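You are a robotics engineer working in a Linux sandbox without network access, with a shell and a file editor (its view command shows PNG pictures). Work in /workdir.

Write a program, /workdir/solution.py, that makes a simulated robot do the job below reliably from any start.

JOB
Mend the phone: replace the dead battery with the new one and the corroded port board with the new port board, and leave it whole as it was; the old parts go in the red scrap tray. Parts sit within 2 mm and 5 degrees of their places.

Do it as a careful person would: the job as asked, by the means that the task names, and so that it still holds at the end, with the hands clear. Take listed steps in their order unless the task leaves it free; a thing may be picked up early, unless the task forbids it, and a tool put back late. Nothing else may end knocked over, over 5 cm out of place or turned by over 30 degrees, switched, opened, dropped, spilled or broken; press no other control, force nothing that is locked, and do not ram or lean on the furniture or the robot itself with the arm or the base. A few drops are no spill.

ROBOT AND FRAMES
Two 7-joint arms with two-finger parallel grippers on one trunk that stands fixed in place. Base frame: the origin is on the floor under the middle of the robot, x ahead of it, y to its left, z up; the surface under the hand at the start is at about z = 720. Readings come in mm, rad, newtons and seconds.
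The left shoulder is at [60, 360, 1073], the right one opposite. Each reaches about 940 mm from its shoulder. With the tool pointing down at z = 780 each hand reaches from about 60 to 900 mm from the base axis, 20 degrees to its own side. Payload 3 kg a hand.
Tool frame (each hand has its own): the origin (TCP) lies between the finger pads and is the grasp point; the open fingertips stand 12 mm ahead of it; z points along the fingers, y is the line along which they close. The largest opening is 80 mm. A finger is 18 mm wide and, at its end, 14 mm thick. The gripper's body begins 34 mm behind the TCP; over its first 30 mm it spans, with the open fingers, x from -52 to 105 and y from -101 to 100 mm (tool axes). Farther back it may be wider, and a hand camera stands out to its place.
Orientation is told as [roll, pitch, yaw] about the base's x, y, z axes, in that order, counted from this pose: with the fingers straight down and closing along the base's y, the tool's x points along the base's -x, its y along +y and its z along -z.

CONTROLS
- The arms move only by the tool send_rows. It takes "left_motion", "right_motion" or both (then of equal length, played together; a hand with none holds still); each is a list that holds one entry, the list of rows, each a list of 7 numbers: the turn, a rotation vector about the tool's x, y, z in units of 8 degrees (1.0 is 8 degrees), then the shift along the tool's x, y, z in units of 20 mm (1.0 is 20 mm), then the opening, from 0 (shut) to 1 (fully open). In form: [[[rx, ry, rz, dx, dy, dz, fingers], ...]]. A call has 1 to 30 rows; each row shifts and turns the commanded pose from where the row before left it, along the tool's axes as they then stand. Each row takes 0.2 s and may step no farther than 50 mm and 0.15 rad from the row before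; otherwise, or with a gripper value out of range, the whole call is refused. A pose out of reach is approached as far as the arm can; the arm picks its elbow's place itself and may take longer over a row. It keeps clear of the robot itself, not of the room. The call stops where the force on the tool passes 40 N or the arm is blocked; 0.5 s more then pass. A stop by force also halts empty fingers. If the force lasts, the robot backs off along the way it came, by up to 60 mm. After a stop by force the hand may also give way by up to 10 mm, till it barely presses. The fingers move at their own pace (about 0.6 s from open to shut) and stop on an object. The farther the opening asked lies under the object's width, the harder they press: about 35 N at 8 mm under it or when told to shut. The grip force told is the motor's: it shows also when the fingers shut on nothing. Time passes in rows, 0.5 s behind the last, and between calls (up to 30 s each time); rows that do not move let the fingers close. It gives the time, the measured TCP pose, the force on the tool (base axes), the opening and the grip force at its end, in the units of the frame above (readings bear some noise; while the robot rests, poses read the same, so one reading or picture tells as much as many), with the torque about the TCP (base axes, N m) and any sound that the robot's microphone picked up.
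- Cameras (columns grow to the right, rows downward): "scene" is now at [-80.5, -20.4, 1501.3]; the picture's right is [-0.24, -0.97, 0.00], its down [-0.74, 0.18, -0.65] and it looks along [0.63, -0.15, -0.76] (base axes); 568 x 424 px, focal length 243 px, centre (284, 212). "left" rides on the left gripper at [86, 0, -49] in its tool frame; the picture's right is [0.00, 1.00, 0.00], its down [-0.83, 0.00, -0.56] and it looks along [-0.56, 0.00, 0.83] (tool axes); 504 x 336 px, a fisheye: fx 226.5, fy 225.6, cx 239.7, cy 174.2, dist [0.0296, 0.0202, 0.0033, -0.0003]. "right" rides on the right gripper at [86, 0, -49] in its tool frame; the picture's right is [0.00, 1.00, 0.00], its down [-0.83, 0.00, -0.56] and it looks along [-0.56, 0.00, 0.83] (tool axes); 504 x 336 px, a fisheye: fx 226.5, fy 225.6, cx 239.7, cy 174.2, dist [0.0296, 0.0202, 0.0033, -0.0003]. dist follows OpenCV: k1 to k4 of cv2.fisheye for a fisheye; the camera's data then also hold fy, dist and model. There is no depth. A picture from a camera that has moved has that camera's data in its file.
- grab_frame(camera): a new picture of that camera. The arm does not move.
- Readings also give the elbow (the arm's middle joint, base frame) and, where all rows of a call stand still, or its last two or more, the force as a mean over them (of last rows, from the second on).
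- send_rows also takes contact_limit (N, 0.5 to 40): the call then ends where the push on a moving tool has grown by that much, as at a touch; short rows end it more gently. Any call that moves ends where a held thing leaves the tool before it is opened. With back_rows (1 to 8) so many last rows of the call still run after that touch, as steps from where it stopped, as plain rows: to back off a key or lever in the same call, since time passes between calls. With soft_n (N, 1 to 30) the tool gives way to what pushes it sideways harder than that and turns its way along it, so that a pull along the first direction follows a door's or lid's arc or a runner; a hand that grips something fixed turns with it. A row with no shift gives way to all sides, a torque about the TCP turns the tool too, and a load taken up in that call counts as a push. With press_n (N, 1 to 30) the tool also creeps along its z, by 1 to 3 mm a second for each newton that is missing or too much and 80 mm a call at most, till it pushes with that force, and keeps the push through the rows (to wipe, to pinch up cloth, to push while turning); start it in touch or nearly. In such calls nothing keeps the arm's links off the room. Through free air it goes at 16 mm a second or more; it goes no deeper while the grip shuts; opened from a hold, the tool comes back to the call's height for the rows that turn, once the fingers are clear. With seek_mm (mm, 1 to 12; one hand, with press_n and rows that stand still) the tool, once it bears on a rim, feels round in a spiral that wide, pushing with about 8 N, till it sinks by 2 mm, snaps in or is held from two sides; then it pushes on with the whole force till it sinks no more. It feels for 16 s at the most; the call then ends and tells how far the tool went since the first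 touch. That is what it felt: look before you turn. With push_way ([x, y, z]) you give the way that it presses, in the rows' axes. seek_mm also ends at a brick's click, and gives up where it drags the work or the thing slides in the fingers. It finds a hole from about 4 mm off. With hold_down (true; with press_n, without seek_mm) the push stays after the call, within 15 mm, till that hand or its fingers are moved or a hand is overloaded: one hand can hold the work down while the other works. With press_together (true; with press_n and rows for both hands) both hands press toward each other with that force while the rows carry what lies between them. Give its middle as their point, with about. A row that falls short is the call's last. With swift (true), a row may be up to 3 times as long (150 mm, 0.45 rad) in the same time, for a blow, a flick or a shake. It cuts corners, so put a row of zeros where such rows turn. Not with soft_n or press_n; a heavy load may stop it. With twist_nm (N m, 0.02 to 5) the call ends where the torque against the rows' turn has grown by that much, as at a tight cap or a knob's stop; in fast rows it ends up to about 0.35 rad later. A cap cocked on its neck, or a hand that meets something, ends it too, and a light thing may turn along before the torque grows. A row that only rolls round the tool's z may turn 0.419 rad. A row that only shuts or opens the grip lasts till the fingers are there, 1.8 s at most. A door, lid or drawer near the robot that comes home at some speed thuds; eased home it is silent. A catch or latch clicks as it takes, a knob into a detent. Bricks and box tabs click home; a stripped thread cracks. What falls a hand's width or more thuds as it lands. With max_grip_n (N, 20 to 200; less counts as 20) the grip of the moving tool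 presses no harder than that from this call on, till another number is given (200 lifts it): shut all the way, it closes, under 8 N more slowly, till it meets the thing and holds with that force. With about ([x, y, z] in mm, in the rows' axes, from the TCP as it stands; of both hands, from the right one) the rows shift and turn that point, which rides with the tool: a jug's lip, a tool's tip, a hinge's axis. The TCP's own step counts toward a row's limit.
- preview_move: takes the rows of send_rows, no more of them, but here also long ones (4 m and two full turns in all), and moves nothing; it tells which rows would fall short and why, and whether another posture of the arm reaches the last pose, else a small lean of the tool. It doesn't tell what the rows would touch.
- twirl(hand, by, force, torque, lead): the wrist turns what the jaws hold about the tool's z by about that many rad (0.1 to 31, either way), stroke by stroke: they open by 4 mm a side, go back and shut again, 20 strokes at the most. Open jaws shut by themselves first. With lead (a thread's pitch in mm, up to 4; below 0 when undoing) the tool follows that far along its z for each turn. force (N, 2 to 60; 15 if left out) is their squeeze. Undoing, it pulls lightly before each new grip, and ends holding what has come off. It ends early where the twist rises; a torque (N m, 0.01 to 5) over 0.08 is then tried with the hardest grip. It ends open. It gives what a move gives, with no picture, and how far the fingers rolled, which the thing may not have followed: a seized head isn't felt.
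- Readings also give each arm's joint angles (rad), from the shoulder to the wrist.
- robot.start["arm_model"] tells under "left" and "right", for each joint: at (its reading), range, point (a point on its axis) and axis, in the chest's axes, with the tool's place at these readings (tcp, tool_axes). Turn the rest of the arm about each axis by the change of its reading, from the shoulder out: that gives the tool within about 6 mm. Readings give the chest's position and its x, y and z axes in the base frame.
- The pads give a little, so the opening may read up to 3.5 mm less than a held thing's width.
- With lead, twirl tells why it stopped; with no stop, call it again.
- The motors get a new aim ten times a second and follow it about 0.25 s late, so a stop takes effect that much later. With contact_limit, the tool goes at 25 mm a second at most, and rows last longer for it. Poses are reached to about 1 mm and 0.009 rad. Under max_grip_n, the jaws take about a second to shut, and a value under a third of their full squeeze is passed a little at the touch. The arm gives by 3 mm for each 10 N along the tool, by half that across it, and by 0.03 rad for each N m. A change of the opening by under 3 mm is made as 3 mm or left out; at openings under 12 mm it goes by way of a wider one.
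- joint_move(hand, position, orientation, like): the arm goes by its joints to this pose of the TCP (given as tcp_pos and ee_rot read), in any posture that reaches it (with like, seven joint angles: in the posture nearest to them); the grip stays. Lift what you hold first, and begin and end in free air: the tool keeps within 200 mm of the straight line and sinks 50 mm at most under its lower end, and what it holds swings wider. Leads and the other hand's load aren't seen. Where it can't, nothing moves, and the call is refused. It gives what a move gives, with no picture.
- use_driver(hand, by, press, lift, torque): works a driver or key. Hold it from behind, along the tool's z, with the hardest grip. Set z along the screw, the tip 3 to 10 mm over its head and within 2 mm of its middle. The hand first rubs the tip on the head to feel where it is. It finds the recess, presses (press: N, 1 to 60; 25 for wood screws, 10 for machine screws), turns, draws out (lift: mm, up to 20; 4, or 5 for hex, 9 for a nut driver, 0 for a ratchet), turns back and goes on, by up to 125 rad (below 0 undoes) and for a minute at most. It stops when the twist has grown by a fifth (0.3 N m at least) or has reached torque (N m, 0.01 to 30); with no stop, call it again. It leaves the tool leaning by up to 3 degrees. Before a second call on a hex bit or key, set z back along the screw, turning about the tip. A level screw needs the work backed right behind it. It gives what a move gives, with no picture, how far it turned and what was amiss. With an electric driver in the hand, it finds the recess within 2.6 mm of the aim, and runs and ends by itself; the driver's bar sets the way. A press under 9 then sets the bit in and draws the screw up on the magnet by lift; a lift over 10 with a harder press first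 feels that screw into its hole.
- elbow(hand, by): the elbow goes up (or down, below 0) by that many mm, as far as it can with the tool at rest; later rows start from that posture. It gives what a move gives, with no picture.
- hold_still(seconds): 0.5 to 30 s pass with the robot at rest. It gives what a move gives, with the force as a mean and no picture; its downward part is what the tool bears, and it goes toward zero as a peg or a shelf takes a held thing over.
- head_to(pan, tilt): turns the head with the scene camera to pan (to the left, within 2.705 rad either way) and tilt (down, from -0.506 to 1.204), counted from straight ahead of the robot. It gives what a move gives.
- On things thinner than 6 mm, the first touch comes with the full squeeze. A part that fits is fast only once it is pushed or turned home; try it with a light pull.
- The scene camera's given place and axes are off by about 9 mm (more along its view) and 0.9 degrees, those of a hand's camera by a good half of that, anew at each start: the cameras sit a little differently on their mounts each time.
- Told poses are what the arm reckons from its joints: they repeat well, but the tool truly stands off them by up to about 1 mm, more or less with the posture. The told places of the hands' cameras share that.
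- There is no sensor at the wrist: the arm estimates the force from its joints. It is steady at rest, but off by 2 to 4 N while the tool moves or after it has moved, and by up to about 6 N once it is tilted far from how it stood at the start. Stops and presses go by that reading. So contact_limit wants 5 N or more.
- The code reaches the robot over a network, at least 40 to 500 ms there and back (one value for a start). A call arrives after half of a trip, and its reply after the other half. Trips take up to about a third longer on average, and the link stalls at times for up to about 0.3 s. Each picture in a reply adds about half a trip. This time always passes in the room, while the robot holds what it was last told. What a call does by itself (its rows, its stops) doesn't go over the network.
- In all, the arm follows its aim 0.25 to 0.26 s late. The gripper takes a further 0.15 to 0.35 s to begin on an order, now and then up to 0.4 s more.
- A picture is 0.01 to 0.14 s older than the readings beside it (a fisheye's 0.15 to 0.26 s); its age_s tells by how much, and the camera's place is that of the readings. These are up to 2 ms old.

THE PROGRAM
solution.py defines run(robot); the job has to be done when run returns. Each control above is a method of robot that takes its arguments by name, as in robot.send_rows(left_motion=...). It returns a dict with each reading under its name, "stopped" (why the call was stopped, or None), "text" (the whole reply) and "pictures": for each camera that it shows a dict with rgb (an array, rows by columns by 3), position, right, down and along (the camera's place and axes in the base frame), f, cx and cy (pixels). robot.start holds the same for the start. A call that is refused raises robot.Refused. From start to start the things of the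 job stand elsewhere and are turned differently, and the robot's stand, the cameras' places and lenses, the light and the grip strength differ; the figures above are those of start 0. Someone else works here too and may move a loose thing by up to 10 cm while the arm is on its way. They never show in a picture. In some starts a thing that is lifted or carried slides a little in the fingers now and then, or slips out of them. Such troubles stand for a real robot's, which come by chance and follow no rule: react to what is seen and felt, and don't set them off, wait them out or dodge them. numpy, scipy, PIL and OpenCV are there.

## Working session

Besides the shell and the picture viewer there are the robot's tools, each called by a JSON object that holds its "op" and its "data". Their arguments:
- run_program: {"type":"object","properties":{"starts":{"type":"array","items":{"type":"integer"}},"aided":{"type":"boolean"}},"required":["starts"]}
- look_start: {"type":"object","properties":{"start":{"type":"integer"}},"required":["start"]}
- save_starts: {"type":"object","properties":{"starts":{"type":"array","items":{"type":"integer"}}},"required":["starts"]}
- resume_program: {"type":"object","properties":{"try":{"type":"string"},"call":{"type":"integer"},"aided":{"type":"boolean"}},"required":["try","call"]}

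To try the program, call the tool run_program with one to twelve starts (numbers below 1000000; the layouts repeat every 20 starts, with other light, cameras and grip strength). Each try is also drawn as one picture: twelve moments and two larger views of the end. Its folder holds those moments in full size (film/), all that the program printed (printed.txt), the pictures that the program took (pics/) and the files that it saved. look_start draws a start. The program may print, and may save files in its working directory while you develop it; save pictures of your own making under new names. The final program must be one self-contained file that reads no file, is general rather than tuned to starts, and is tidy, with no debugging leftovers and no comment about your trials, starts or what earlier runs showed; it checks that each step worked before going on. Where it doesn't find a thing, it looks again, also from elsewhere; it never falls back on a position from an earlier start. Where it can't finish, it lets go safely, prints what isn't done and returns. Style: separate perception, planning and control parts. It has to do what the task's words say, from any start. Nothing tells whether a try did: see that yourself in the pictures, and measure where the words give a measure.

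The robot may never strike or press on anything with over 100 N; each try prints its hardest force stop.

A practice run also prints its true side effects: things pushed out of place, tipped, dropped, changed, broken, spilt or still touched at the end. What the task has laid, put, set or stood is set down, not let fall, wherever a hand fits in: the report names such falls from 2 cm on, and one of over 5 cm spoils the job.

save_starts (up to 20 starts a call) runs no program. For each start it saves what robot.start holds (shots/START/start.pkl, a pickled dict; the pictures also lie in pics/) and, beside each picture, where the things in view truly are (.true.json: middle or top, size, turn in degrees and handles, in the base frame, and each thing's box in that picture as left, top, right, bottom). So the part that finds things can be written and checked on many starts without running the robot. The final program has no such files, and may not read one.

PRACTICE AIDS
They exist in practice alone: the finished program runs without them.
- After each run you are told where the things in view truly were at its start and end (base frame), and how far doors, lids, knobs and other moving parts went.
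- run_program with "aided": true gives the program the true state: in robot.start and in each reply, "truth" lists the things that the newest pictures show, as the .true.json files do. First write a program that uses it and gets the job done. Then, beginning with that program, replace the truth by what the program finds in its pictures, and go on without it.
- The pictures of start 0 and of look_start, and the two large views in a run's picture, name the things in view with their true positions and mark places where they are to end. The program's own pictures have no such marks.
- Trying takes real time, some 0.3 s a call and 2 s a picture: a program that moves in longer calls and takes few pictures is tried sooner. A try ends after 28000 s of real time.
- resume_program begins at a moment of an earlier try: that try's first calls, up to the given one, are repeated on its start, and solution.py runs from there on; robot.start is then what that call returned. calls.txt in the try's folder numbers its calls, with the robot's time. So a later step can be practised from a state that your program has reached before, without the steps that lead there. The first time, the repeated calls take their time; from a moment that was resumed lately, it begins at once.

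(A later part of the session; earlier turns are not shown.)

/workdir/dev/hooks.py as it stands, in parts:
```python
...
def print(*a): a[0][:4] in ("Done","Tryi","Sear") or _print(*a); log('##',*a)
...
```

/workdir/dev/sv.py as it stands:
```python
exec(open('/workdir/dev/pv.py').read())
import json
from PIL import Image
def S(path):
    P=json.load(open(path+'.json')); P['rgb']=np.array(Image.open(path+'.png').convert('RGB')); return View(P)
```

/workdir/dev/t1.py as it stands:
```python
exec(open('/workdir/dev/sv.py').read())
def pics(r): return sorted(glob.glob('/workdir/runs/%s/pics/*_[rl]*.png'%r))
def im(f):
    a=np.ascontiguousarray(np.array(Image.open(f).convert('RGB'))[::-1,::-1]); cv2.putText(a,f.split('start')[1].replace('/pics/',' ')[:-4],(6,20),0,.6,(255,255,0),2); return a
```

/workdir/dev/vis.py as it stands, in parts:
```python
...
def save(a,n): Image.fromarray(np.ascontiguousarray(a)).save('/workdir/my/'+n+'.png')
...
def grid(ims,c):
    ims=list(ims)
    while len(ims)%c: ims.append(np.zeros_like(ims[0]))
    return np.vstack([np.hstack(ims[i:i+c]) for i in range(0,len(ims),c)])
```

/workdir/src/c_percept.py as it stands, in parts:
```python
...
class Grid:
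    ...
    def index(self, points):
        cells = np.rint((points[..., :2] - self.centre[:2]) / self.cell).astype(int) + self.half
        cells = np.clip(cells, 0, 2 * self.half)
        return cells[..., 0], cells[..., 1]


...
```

View /workdir/my/a.png

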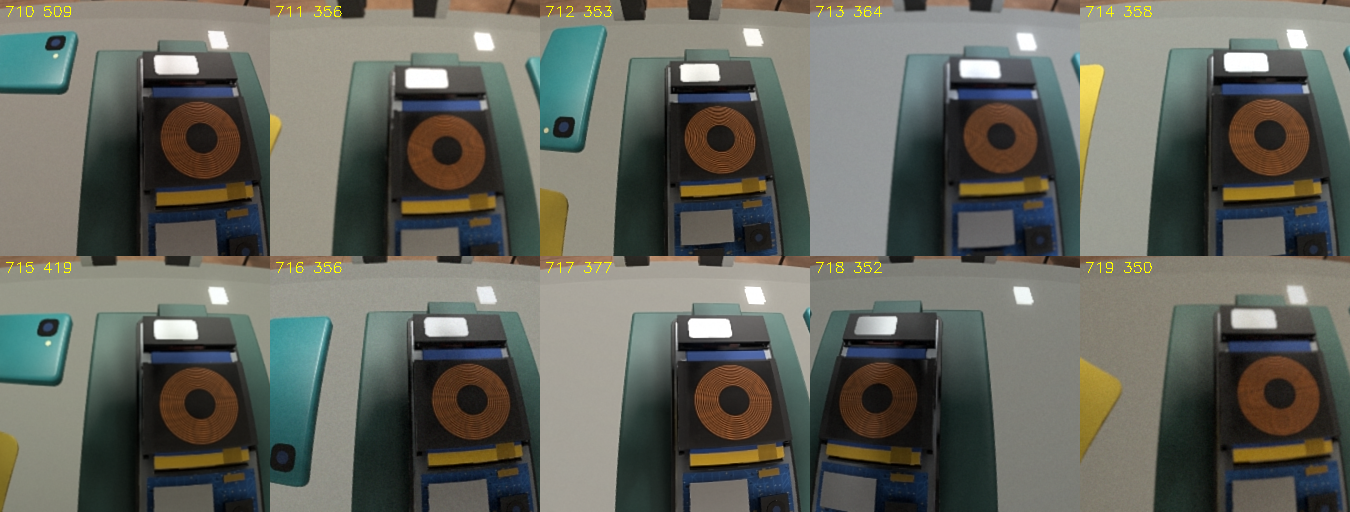

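```bash
cd /workdir/dev; cat > /tmp/a.py <<'E'
exec(open('t1.py').read())
p=pics('054_start714'); n=[int(f.split('/')[-1][:3]) for f in p]
red=[]
for f in p:
    a=np.array(Image.open(f).convert('RGB')).astype(int)[::-1,::-1]
    red.append(((a[150:230,190:340,0]>a[150:230,190:340,1]*1.9)).sum())
i=n.index(358)
cand=[k for k in range(i) if 150<red[k]<2500]
print([(n[k],red[k]) for k in cand])
sel=[p[cand[-1]],p[i+2],p[i+3],p[i+4]]
save(grid([cv2.resize(im(f),(378,252),interpolation=cv2.INTER_AREA) for f in sel],4),'a')
E
python3 - < /tmp/a.py
```

```text
[(0, np.int64(330)), (145, np.int64(326)), (149, np.int64(362)), (170, np.int64(1135)), (192, np.int64(2250)), (200, np.int64(1253)), (203, np.int64(2002)), (206, np.int64(570)), (213, np.int64(181)), (216, np.int64(303)), (235, np.int64(178)), (238, np.int64(239))]
```

View /workdir/my/a.png

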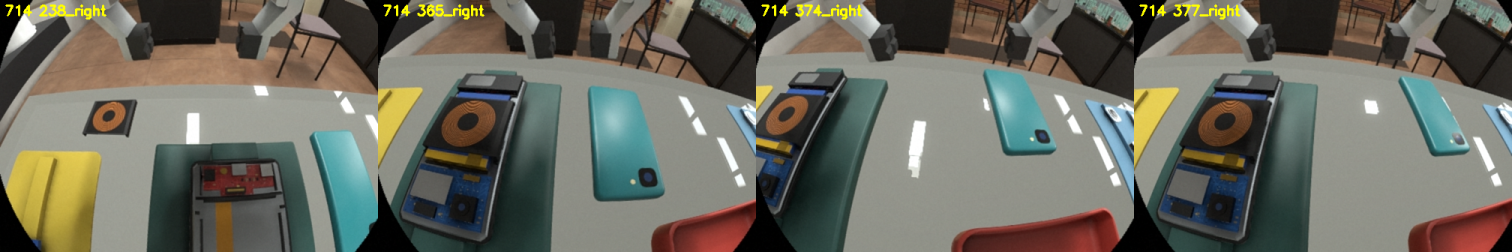

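{"op": "run_program", "data": {"starts": [720,721,722,723,724,725,726,727,728,729]}}

```text
start 720: the program ran to its end; ended at 648 s after 370 calls; force stops 0; side effects: none; picture: runs/055_start720/film.png
truly, at the start (base frame, mm): new port board middle [411.0, -92.0, 732.0], turned -160.0 degrees; new battery middle [452.0, -166.0, 732.0], turned -145.0 degrees; back cover middle [610.0, -18.0, 759.0], turned -180.0 degrees; red scrap tray top [805.0, -143.0, 724.0], turned -180.0 degrees; leaflet middle [648.0, -401.0, 853.0], turned -180.0 degrees; clamped phone middle [610.0, -27.0, 740.0], turned -180.0 degrees; new parts mat middle [435.0, -136.0, 725.0], turned -151.0 degrees; red scrap tray middle [805.0, -143.0, 734.0], turned -180.0 degrees
truly, at the end (base frame, mm): new port board middle [610.0, 32.0, 757.0], turned 180.0 degrees; new battery middle [610.0, -12.0, 758.0], turned -180.0 degrees; back cover middle [610.0, -18.0, 759.0], turned -180.0 degrees; dead battery middle [804.0, -174.0, 726.0], turned 180.0 degrees; corroded port board middle [805.0, -127.0, 726.0], turned -180.0 degrees; red scrap tray top [805.0, -143.0, 724.0], turned -180.0 degrees; leaflet middle [648.0, -401.0, 853.0], turned -180.0 degrees
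Done: take off the back cover.
Done: take out the coil plate.
Done: take out the loudspeaker.
Done: put the dead battery in the scrap tray.
Done: put the corroded port board in the scrap tray.
Done: fit the new port board.
Done: fit the new battery.
Done: refit the loudspeaker.
Done: refit the coil plate.
Done: refit the back cover.
Done: see that the dead battery is still in the tray.
Done: see that the corroded port board is still in the tray.

start 721: the program ran to its end; ended at 1079 s after 608 calls; force stops 0; side effects: none; picture: runs/055_start721/film.png
truly, at the start (base frame, mm): new port board middle [382.0, -177.0, 732.0], turned 153.0 degrees; new battery middle [355.0, -258.0, 732.0], turned 168.0 degrees; back cover middle [560.0, -118.0, 759.0], turned -180.0 degrees; red scrap tray top [755.0, -243.0, 724.0], turned -180.0 degrees; leaflet middle [489.0, -458.0, 853.0], turned -180.0 degrees; clamped phone middle [560.0, -127.0, 740.0], turned -180.0 degrees; new parts mat middle [366.0, -224.0, 725.0], turned 162.0 degrees
truly, at the end (base frame, mm): new port board middle [560.0, -69.0, 757.0], turned 180.0 degrees; new battery middle [560.0, -112.0, 758.0], turned -180.0 degrees; loudspeaker middle [560.0, -69.0, 759.0], turned -180.0 degrees; coil plate middle [560.0, -112.0, 759.0], turned -180.0 degrees; back cover middle [560.0, -118.0, 759.0], turned 180.0 degrees; dead battery middle [755.0, -274.0, 726.0], turned -180.0 degrees; corroded port board middle [755.0, -211.0, 726.0], turned -180.0 degrees; red scrap tray top [755.0, -243.0, 724.0], turned 180.0 degrees; leaflet middle [489.0, -458.0, 853.0], turned -180.0 degrees; new parts mat middle [366.0, -224.0, 725.0], turned 162.0 degrees
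Done: take off the back cover.
Done: take out the coil plate.
Done: take out the loudspeaker.
Done: put the dead battery in the scrap tray.
Done: put the corroded port board in the scrap tray.
Trying again: the new port board is not held; the fingers are 5 mm apart.
Trying again: the new port board is not held; the fingers are 4 mm apart.
Trying again: the new port board is not held; the fingers are 1 mm apart.
Done: fit the new port board.
Trying again: the left hand was stopped in row 7 (left hand): the held thing left the tool; the commanded pose is now the measured one.
Done: fit the new battery.
Done: refit the loudspeaker.
Done: refit the coil plate.
Done: refit the back cover.
Done: see that the dead battery is still in the tray.
Done: see that the corroded port board is still in the tray.

start 722: the program ran to its end; ended at 640 s after 371 calls; force stops 0; side effects: none; picture: runs/055_start722/film.png
truly, at the start (base frame, mm): new port board middle [379.0, -7.0, 732.0], turned 168.0 degrees; new battery middle [374.0, -92.0, 732.0], turned -177.0 degrees; back cover middle [560.0, -18.0, 759.0], turned -180.0 degrees; red scrap tray top [755.0, -143.0, 724.0], turned -180.0 degrees; leaflet middle [534.0, -376.0, 853.0], turned -168.0 degrees; red scrap tray middle [755.0, -143.0, 734.0], turned -180.0 degrees; clamped phone middle [560.0, -27.0, 740.0], turned -180.0 degrees; new parts mat middle [376.0, -57.0, 725.0], turned 177.0 degrees; charge port board middle [958.0, -183.0, 732.0], turned 163.0 degrees; camera bezel middle [960.0, 68.0, 731.0], turned -168.0 degrees
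truly, at the end (base frame, mm): new port board middle [560.0, 31.0, 757.0], turned 180.0 degrees; new battery middle [560.0, -12.0, 758.0], turned -179.0 degrees; back cover middle [560.0, -18.0, 759.0], turned -180.0 degrees; dead battery middle [755.0, -111.0, 726.0], turned -180.0 degrees; red scrap tray top [755.0, -143.0, 724.0], turned -180.0 degrees; leaflet middle [534.0, -376.0, 853.0], turned -168.0 degrees
Done: take off the back cover.
Done: take out the coil plate.
Done: take out the loudspeaker.
Done: put the dead battery in the scrap tray.
Done: put the corroded port board in the scrap tray.
Done: fit the new port board.
Done: fit the new battery.
Done: refit the loudspeaker.
Done: refit the coil plate.
Done: refit the back cover.
Done: see that the dead battery is still in the tray.
Done: see that the corroded port board is still in the tray.

start 723: the program ran to its end; ended at 700 s after 367 calls; force stops 0; side effects: none; picture: runs/055_start723/film.png
truly, at the start (base frame, mm): new port board middle [391.0, -73.0, 732.0], turned 180.0 degrees; new battery middle [405.0, -157.0, 732.0], turned -165.0 degrees; back cover middle [560.0, -18.0, 759.0], turned -180.0 degrees; red scrap tray top [755.0, -143.0, 724.0], turned -180.0 degrees; leaflet middle [619.0, -359.0, 853.0], turned 177.0 degrees; new parts mat middle [399.0, -123.0, 725.0], turned -171.0 degrees; clamped phone middle [560.0, -27.0, 740.0], turned -180.0 degrees; red scrap tray middle [755.0, -143.0, 734.0], turned -180.0 degrees
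truly, at the end (base frame, mm): new port board middle [560.0, 31.0, 757.0], turned 180.0 degrees; new battery middle [560.0, -12.0, 758.0], turned -180.0 degrees; back cover middle [560.0, -18.0, 759.0], turned -180.0 degrees; dead battery middle [754.0, -110.0, 726.0], turned -180.0 degrees; corroded port board middle [755.0, -167.0, 726.0], turned -180.0 degrees; red scrap tray top [755.0, -143.0, 724.0], turned -180.0 degrees; leaflet middle [619.0, -359.0, 853.0], turned 177.0 degrees
Done: take off the back cover.
Done: take out the coil plate.
Done: take out the loudspeaker.
Done: put the dead battery in the scrap tray.
Done: put the corroded port board in the scrap tray.
Done: fit the new port board.
Done: fit the new battery.
Done: refit the loudspeaker.
Done: refit the coil plate.
Done: refit the back cover.
Done: see that the dead battery is still in the tray.
Done: see that the corroded port board is still in the tray.

start 724: the program ran to its end; ended at 825 s after 412 calls; force stops 0; side effects: none; picture: runs/055_start724/film.png
truly, at the start (base frame, mm): new port board middle [408.0, -184.0, 732.0], turned 171.0 degrees; new battery middle [409.0, -269.0, 732.0], turned -174.0 degrees; back cover middle [560.0, -68.0, 759.0], turned -180.0 degrees; red scrap tray top [755.0, -193.0, 724.0], turned -180.0 degrees; new parts mat middle [408.0, -234.0, 725.0], turned -180.0 degrees; leaflet middle [663.0, -445.0, 853.0], turned -179.0 degrees; clamped phone middle [560.0, -77.0, 740.0], turned -180.0 degrees; red scrap tray middle [755.0, -193.0, 734.0], turned -180.0 degrees
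truly, at the end (base frame, mm): back cover middle [560.0, -68.0, 759.0], turned -180.0 degrees; dead battery middle [754.0, -224.0, 726.0], turned -180.0 degrees; corroded port board middle [755.0, -161.0, 726.0], turned -180.0 degrees; red scrap tray top [755.0, -193.0, 724.0], turned -180.0 degrees; new parts mat middle [408.0, -234.0, 725.0], turned -180.0 degrees; leaflet middle [663.0, -445.0, 853.0], turned -179.0 degrees
Done: take off the back cover.
Done: take out the coil plate.
Done: take out the loudspeaker.
Done: put the dead battery in the scrap tray.
Done: put the corroded port board in the scrap tray.
Done: fit the new port board.
Done: fit the new battery.
Done: refit the loudspeaker.
Done: refit the coil plate.
Done: refit the back cover.
Done: see that the dead battery is still in the tray.
Done: see that the corroded port board is still in the tray.

start 725: the program ran to its end; ended at 634 s after 372 calls; force stops 0; side effects: none; picture: runs/055_start725/film.png
truly, at the start (base frame, mm): new port board middle [507.0, -133.0, 732.0], turned 142.0 degrees; new battery middle [465.0, -207.0, 732.0], turned 157.0 degrees; back cover middle [660.0, -18.0, 759.0], turned -180.0 degrees; red scrap tray top [855.0, -143.0, 724.0], turned -180.0 degrees; leaflet middle [764.0, -398.0, 853.0], turned 180.0 degrees; new parts mat middle [482.0, -177.0, 725.0], turned 151.0 degrees; clamped phone middle [660.0, -27.0, 740.0], turned -180.0 degrees; red scrap tray middle [855.0, -143.0, 734.0], turned -180.0 degrees
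truly, at the end (base frame, mm): new port board middle [660.0, 32.0, 757.0], turned -180.0 degrees; new battery middle [660.0, -12.0, 758.0], turned 180.0 degrees; back cover middle [660.0, -18.0, 759.0], turned 180.0 degrees; dead battery middle [828.0, -125.0, 726.0], turned 90.0 degrees; corroded port board middle [851.0, -174.0, 726.0], turned 180.0 degrees; red scrap tray top [850.0, -142.0, 724.0], turned -180.0 degrees; new parts mat middle [482.0, -177.0, 725.0], turned 151.0 degrees
Done: take off the back cover.
Done: take out the coil plate.
Done: take out the loudspeaker.
Done: put the dead battery in the scrap tray.
Done: put the corroded port board in the scrap tray.
Done: fit the new port board.
Done: fit the new battery.
Done: refit the loudspeaker.
Done: refit the coil plate.
Done: refit the back cover.
Done: see that the dead battery is still in the tray.
Done: see that the corroded port board is still in the tray.

start 726: the program ran to its end; ended at 620 s after 370 calls; force stops 0; side effects: none; picture: runs/055_start726/film.png
truly, at the start (base frame, mm): new port board middle [368.0, 31.0, 732.0], turned 164.0 degrees; new battery middle [358.0, -54.0, 732.0], turned 179.0 degrees; back cover middle [560.0, -18.0, 759.0], turned -180.0 degrees; red scrap tray top [755.0, -143.0, 724.0], turned -180.0 degrees; leaflet middle [635.0, -395.0, 853.0], turned -171.0 degrees; clamped phone middle [560.0, -27.0, 740.0], turned -180.0 degrees; red scrap tray middle [755.0, -143.0, 734.0], turned -180.0 degrees
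truly, at the end (base frame, mm): new port board middle [560.0, 31.0, 757.0], turned 180.0 degrees; new battery middle [560.0, -12.0, 758.0], turned -180.0 degrees; back cover middle [560.0, -18.0, 759.0], turned -180.0 degrees; dead battery middle [755.0, -111.0, 726.0], turned -180.0 degrees; corroded port board middle [754.0, -167.0, 726.0], turned -180.0 degrees; red scrap tray top [755.0, -143.0, 724.0], turned -180.0 degrees; leaflet middle [635.0, -395.0, 853.0], turned -171.0 degrees
Done: take off the back cover.
Done: take out the coil plate.
Done: take out the loudspeaker.
Done: put the dead battery in the scrap tray.
Done: put the corroded port board in the scrap tray.
Done: fit the new port board.
Done: fit the new battery.
Done: refit the loudspeaker.
Done: refit the coil plate.
Done: refit the back cover.
Done: see that the dead battery is still in the tray.
Done: see that the corroded port board is still in the tray.

start 727: the program ran to its end; ended at 718 s after 418 calls; force stops 0; side effects: none; picture: runs/055_start727/film.png
truly, at the start (base frame, mm): new port board middle [698.0, -151.0, 732.0], turned -85.0 degrees; new battery middle [780.0, -130.0, 732.0], turned -70.0 degrees; back cover middle [718.0, 60.0, 759.0], turned -90.0 degrees; red scrap tray top [843.0, 255.0, 724.0], turned -90.0 degrees; camera bezel middle [633.0, 460.0, 731.0], turned -78.0 degrees; camera module middle [698.0, 459.0, 734.0], turned 105.0 degrees; dual sim holder middle [757.0, 458.0, 731.0], turned 87.0 degrees; camera bezel middle [638.0, 552.0, 731.0], turned -108.0 degrees; camera bezel middle [695.0, 551.0, 731.0], turned 77.0 degrees; new parts mat middle [746.0, -138.0, 725.0], turned -76.0 degrees; ribbed drying mat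 middle [758.0, 505.0, 725.0], turned -90.0 degrees; charge port board middle [818.0, 459.0, 732.0], turned 78.0 degrees; dual sim holder middle [756.0, 552.0, 731.0], turned -92.0 degrees; red scrap tray middle [843.0, 255.0, 734.0], turned -90.0 degrees; clamped phone middle [727.0, 60.0, 740.0], turned -90.0 degrees; dual sim holder middle [823.0, 551.0, 731.0], turned 90.0 degrees
truly, at the end (base frame, mm): back cover middle [718.0, 60.0, 759.0], turned -90.0 degrees; dead battery middle [811.0, 255.0, 726.0], turned -90.0 degrees; corroded port board middle [827.0, 295.0, 726.0], turned 0.0 degrees; red scrap tray top [843.0, 255.0, 724.0], turned -90.0 degrees
Done: take off the back cover.
Done: take out the coil plate.
Done: take out the loudspeaker.
Done: put the dead battery in the scrap tray.
Done: put the corroded port board in the scrap tray.
Done: fit the new port board.
Done: fit the new battery.
Done: refit the loudspeaker.
Done: refit the coil plate.
Done: refit the back cover.
Done: see that the dead battery is still in the tray.
Done: see that the corroded port board is still in the tray.

start 728: the program ran to its end; ended at 659 s after 403 calls; force stops 0; side effects: none; picture: runs/055_start728/film.png
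truly, at the start (base frame, mm): new port board middle [429.0, -85.0, 732.0], turned 180.0 degrees; new battery middle [442.0, -169.0, 732.0], turned -165.0 degrees; back cover middle [610.0, -18.0, 759.0], turned -180.0 degrees; red scrap tray top [805.0, -143.0, 724.0], turned -180.0 degrees; leaflet middle [542.0, -364.0, 853.0], turned -173.0 degrees; clamped phone middle [610.0, -27.0, 740.0], turned -180.0 degrees; new parts mat middle [436.0, -134.0, 725.0], turned -171.0 degrees; red scrap tray middle [805.0, -143.0, 734.0], turned -180.0 degrees
truly, at the end (base frame, mm): new port board middle [610.0, 31.0, 757.0], turned 180.0 degrees; new battery middle [611.0, -11.0, 758.0], turned 180.0 degrees; back cover middle [610.0, -18.0, 759.0], turned 180.0 degrees; dead battery middle [804.0, -174.0, 726.0], turned 180.0 degrees; corroded port board middle [805.0, -127.0, 726.0], turned 180.0 degrees; red scrap tray top [805.0, -143.0, 724.0], turned -180.0 degrees; leaflet middle [542.0, -364.0, 853.0], turned -173.0 degrees
Done: take off the back cover.
Done: take out the coil plate.
Done: take out the loudspeaker.
Done: put the dead battery in the scrap tray.
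Done: put the corroded port board in the scrap tray.
Done: fit the new port board.
Done: fit the new battery.
Done: refit the loudspeaker.
Trying again: the coil plate is not held; the fingers are 0 mm apart.
Done: refit the coil plate.
Done: refit the back cover.
Done: see that the dead battery is still in the tray.
Done: see that the corroded port board is still in the tray.

start 729: the program ran to its end; ended at 692 s after 367 calls; force stops 0; side effects: none; picture: runs/055_start729/film.png
truly, at the start (base frame, mm): new port board middle [347.0, -51.0, 732.0], turned 168.0 degrees; new battery middle [342.0, -136.0, 732.0], turned -177.0 degrees; back cover middle [560.0, -18.0, 759.0], turned -180.0 degrees; red scrap tray top [755.0, -143.0, 724.0], turned -180.0 degrees; leaflet middle [531.0, -390.0, 853.0], turned -170.0 degrees; clamped phone middle [560.0, -27.0, 740.0], turned -180.0 degrees; red scrap tray middle [755.0, -143.0, 734.0], turned -180.0 degrees; new parts mat middle [344.0, -101.0, 725.0], turned 177.0 degrees
truly, at the end (base frame, mm): new port board middle [560.0, 31.0, 757.0], turned 180.0 degrees; new battery middle [559.0, -12.0, 758.0], turned -180.0 degrees; back cover middle [560.0, -18.0, 759.0], turned 180.0 degrees; dead battery middle [754.0, -111.0, 726.0], turned -180.0 degrees; corroded port board middle [714.0, -159.0, 726.0], turned 90.0 degrees; red scrap tray top [755.0, -143.0, 724.0], turned 180.0 degrees; leaflet middle [531.0, -390.0, 853.0], turned -170.0 degrees
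Done: take off the back cover.
Done: take out the coil plate.
Done: take out the loudspeaker.
Done: put the dead battery in the scrap tray.
Done: put the corroded port board in the scrap tray.
Done: fit the new port board.
Done: fit the new battery.
Done: refit the loudspeaker.
Done: refit the coil plate.
Done: refit the back cover.
Done: see that the dead battery is still in the tray.
Done: see that the corroded port board is still in the tray.
```

```bash
cd /workdir/dev; cat > /tmp/a.py <<'E'
exec(open('t1.py').read())
A=[];B=[]
def lab(c,t): c=np.ascontiguousarray(c); cv2.putText(c,t,(4,16),0,.5,(255,255,0),1); return c
for s in range(720,730):
    p=pics('055_start%d'%s)
    best=None
    for f in p[-45:-11]:
        a=np.array(Image.open(f).convert('RGB')).astype(int)[::-1,::-1][100:330,170:340]
        if ((a[...,2]>a[...,1]*1.4)&(a[...,2]>a[...,0]*2)&(a[...,2]>50)).sum()>700: best=f
    B.append(lab(im(best or p[-12])[80:336,120:390],'%d %s'%(s,(best or p[-12]).split('/')[-1][:3])))
    A.append(lab(cv2.resize(im(p[-1])[60:336,80:504],(270,176),interpolation=cv2.INTER_AREA),str(s)))
save(np.vstack([grid(B,5),grid(A,5)]),'a')
for s in (721,724,727,728): print(s,' '.join(f.split('/')[-1][:5].replace('_','') for f in pics('055_start%d'%s)[38:]))
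E
python3 - < /tmp/a.py
```

```text
721 229r 233r 236r 239r 242r 245r 249r 252r 255r 263l 266l 269l 272l 276l 279l 282l 290l 293l 297l 300l 304l 307l 310l 313l 316l 319l 336l 339l 342l 345l 348l 351l 354l 357l 361l 364l 367l 370l 385l 388l 391l 394l 398l 401l 418l 421l 433l 443l 446l 449l 452l 455l 459l 470l 473l 477l 480l 484l 487l 490l 493l 506l 512l 515l 518l 521l 533l 540l 543l 556l 560l 567r 570r 582r 588r 591r 602r 605r 608r 611r 623r 630r 633r 646r 649r 652r 655r 658r 661r
724 234r 237r 240r 243r 246r 250r 258l 261l 264l 267l 270l 274l 277l 287l 290l 303l 311l 314l 317l 320l 332l 339l 342l 353l 356l 360l 363l 375l 382l 385l 397l 400l 403l 406l 418l 425l 428l 442l 445l 452r 456r 459r 462r
727 221r 225r 232r 235r 239r 242r 256r 264r 268r 271r 274r 277r 280r 292r 301r 304r 313l 316l 328l 334l 337l 350l 353l 356l 359l 371l 379l 382l 395l 398l 401l 404l 407l 410l 422l 429l 432l 447l 450l 453l 456l 459l 462l
728 231r 234r 238r 241r 244r 247r 259r 266r 269r 272r 275r 287r 295r 298r 310r 314r 317r 320r 329r 333r 336r 339r 342r 345r 348r 351r 364r 372r 375r 386r 389r 392r 396r 407r 415r 418r 431r 434r 437r 441r 444r 447r
```

View /workdir/my/a.png

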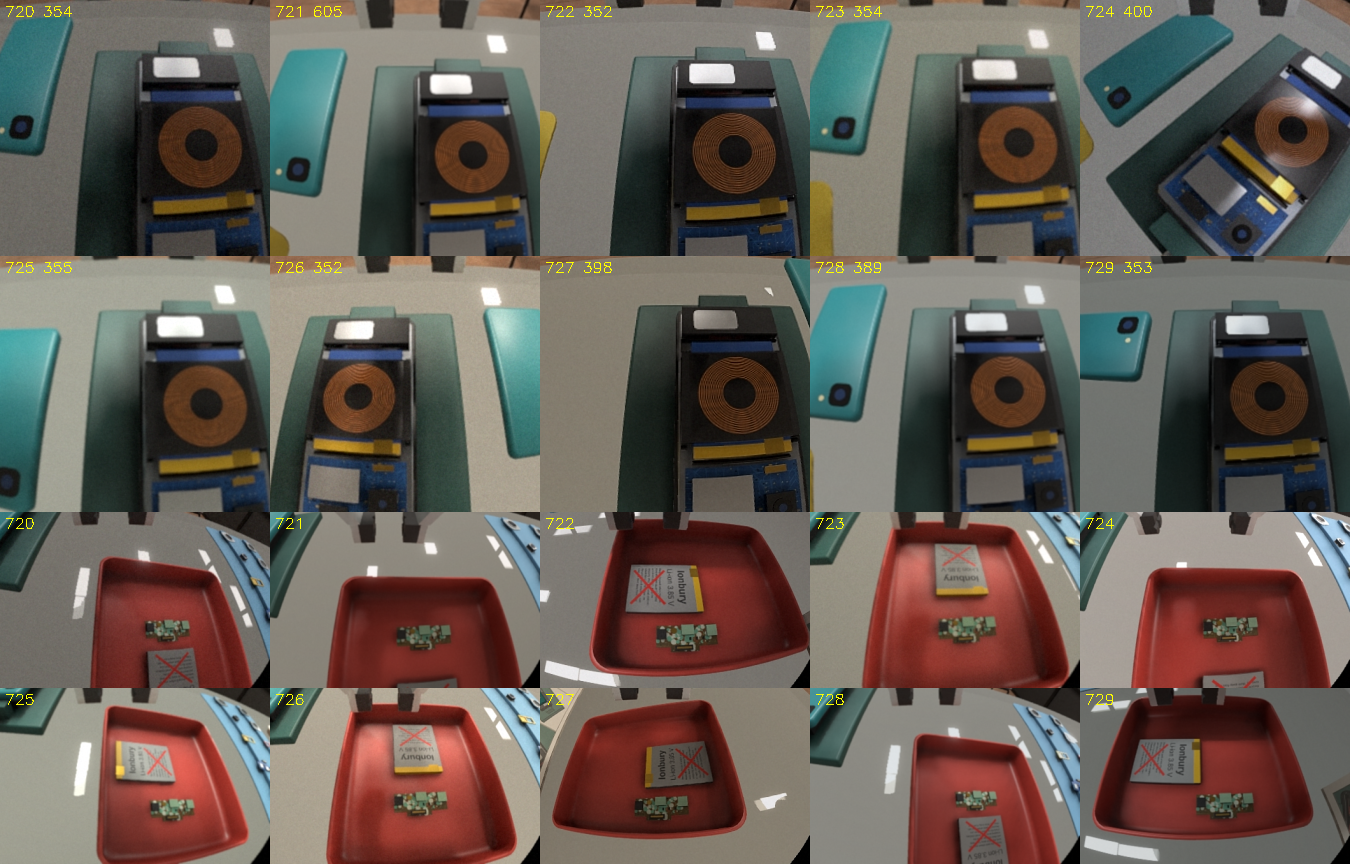

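```bash
cd /workdir/dev; cat > /tmp/a.py <<'E'
exec(open('t1.py').read())
sel=[(724,'237_right'),(727,'268_right'),(728,'320_right'),(728,'329_right'),(721,'282_left'),(721,'293_left'),(721,'339_left'),(721,'388_left')]
save(grid([cv2.resize(im('/workdir/runs/055_start%d/pics/%s.png'%s),(378,252),interpolation=cv2.INTER_AREA) for s in sel],4),'a')
E
python3 - < /tmp/a.py; cd ..; cmp solution.py runs/055_start720/solution.py && cmp solution.py runs/054_start710/solution.py && echo same; sed -n 1,28p solution.py; grep -n -i "open(\|truth\|pickle\|start [0-9]\|trial\|debug\|TODO" solution.py
```

```text
same
"""Mend the phone: strip it, scrap the dead battery and corroded port board, rebuild it.

The file has five parts: geometry, models of the things, perception, planning and control,
followed by the job that ties them together. Lengths are in mm, angles in rad, forces in N.
A pose is a 4 x 4 matrix.
"""
from dataclasses import dataclass, replace
from functools import cache
from itertools import islice, product

import cv2
import numpy as np
from scipy import ndimage
from scipy.optimize import least_squares
from scipy.spatial.transform import Rotation


class Failed(Exception):
    """A step did not work; the message says what was seen or felt."""


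class Mishap(Failed):
    """It went wrong in a way that is worth another attempt."""


# ======================================================================================
# Geometry
# ======================================================================================
```

View /workdir/my/a.png

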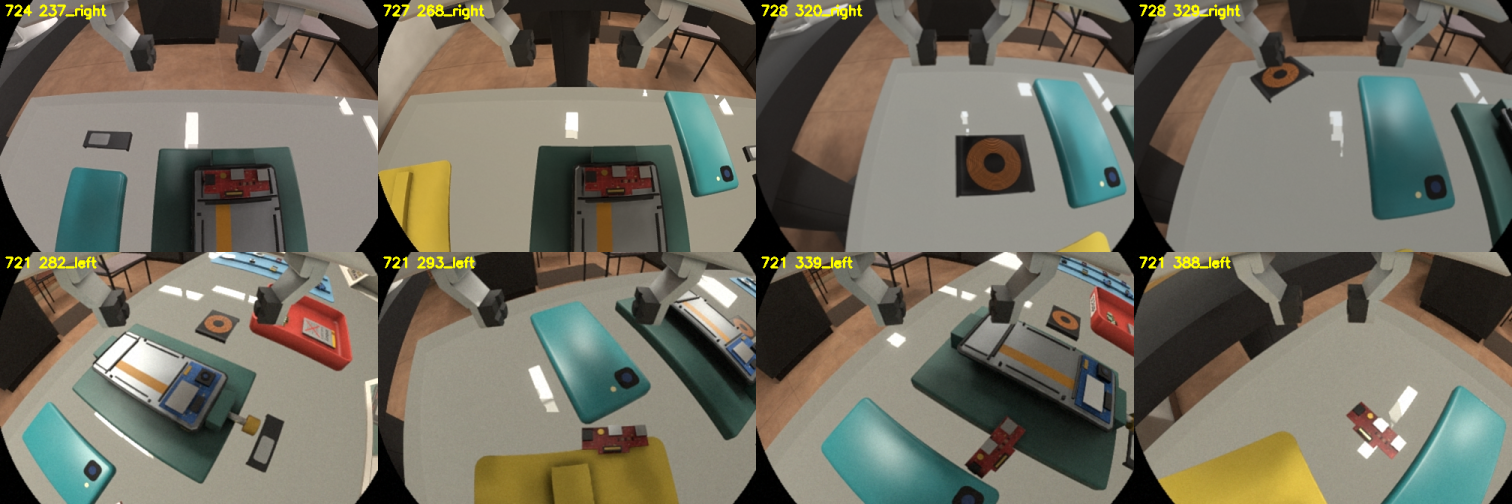

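```bash
cd /workdir/dev; cat > /tmp/a.py <<'E'
exec(open('t1.py').read())
p=pics('054_start717'); print(' '.join(f.split('/')[-1][:3] for f in p[28:50]))
n=[int(f.split('/')[-1][:3]) for f in p]
i=[k for k in range(len(n)-1) if 165<n[k]<200 and n[k+1]-n[k]>7]
print([n[k] for k in i])
k=i[-1]
save(grid([cv2.resize(im(f),(302,202),interpolation=cv2.INTER_AREA) for f in (p[k],p[k+1],p[k+2],p[k+4],p[k+6])],5),'a')
E
python3 - < /tmp/a.py
```

```text
169 172 186 189 192 196 200 203 207 210 213 216 219 223 226 229 232 235 248 254 257 260
[172]
```

View /workdir/my/a.png

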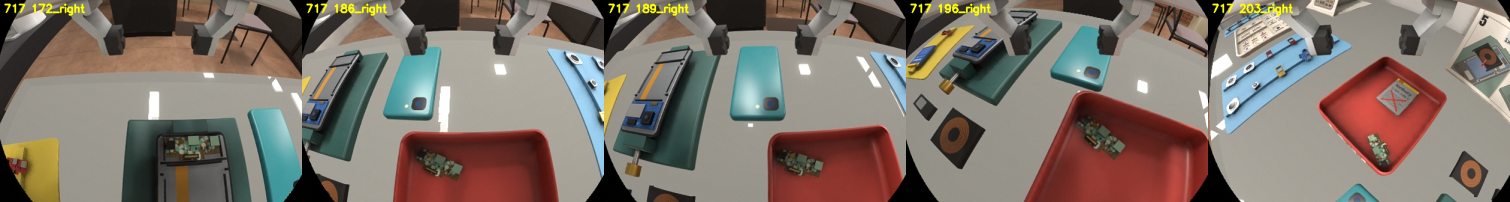

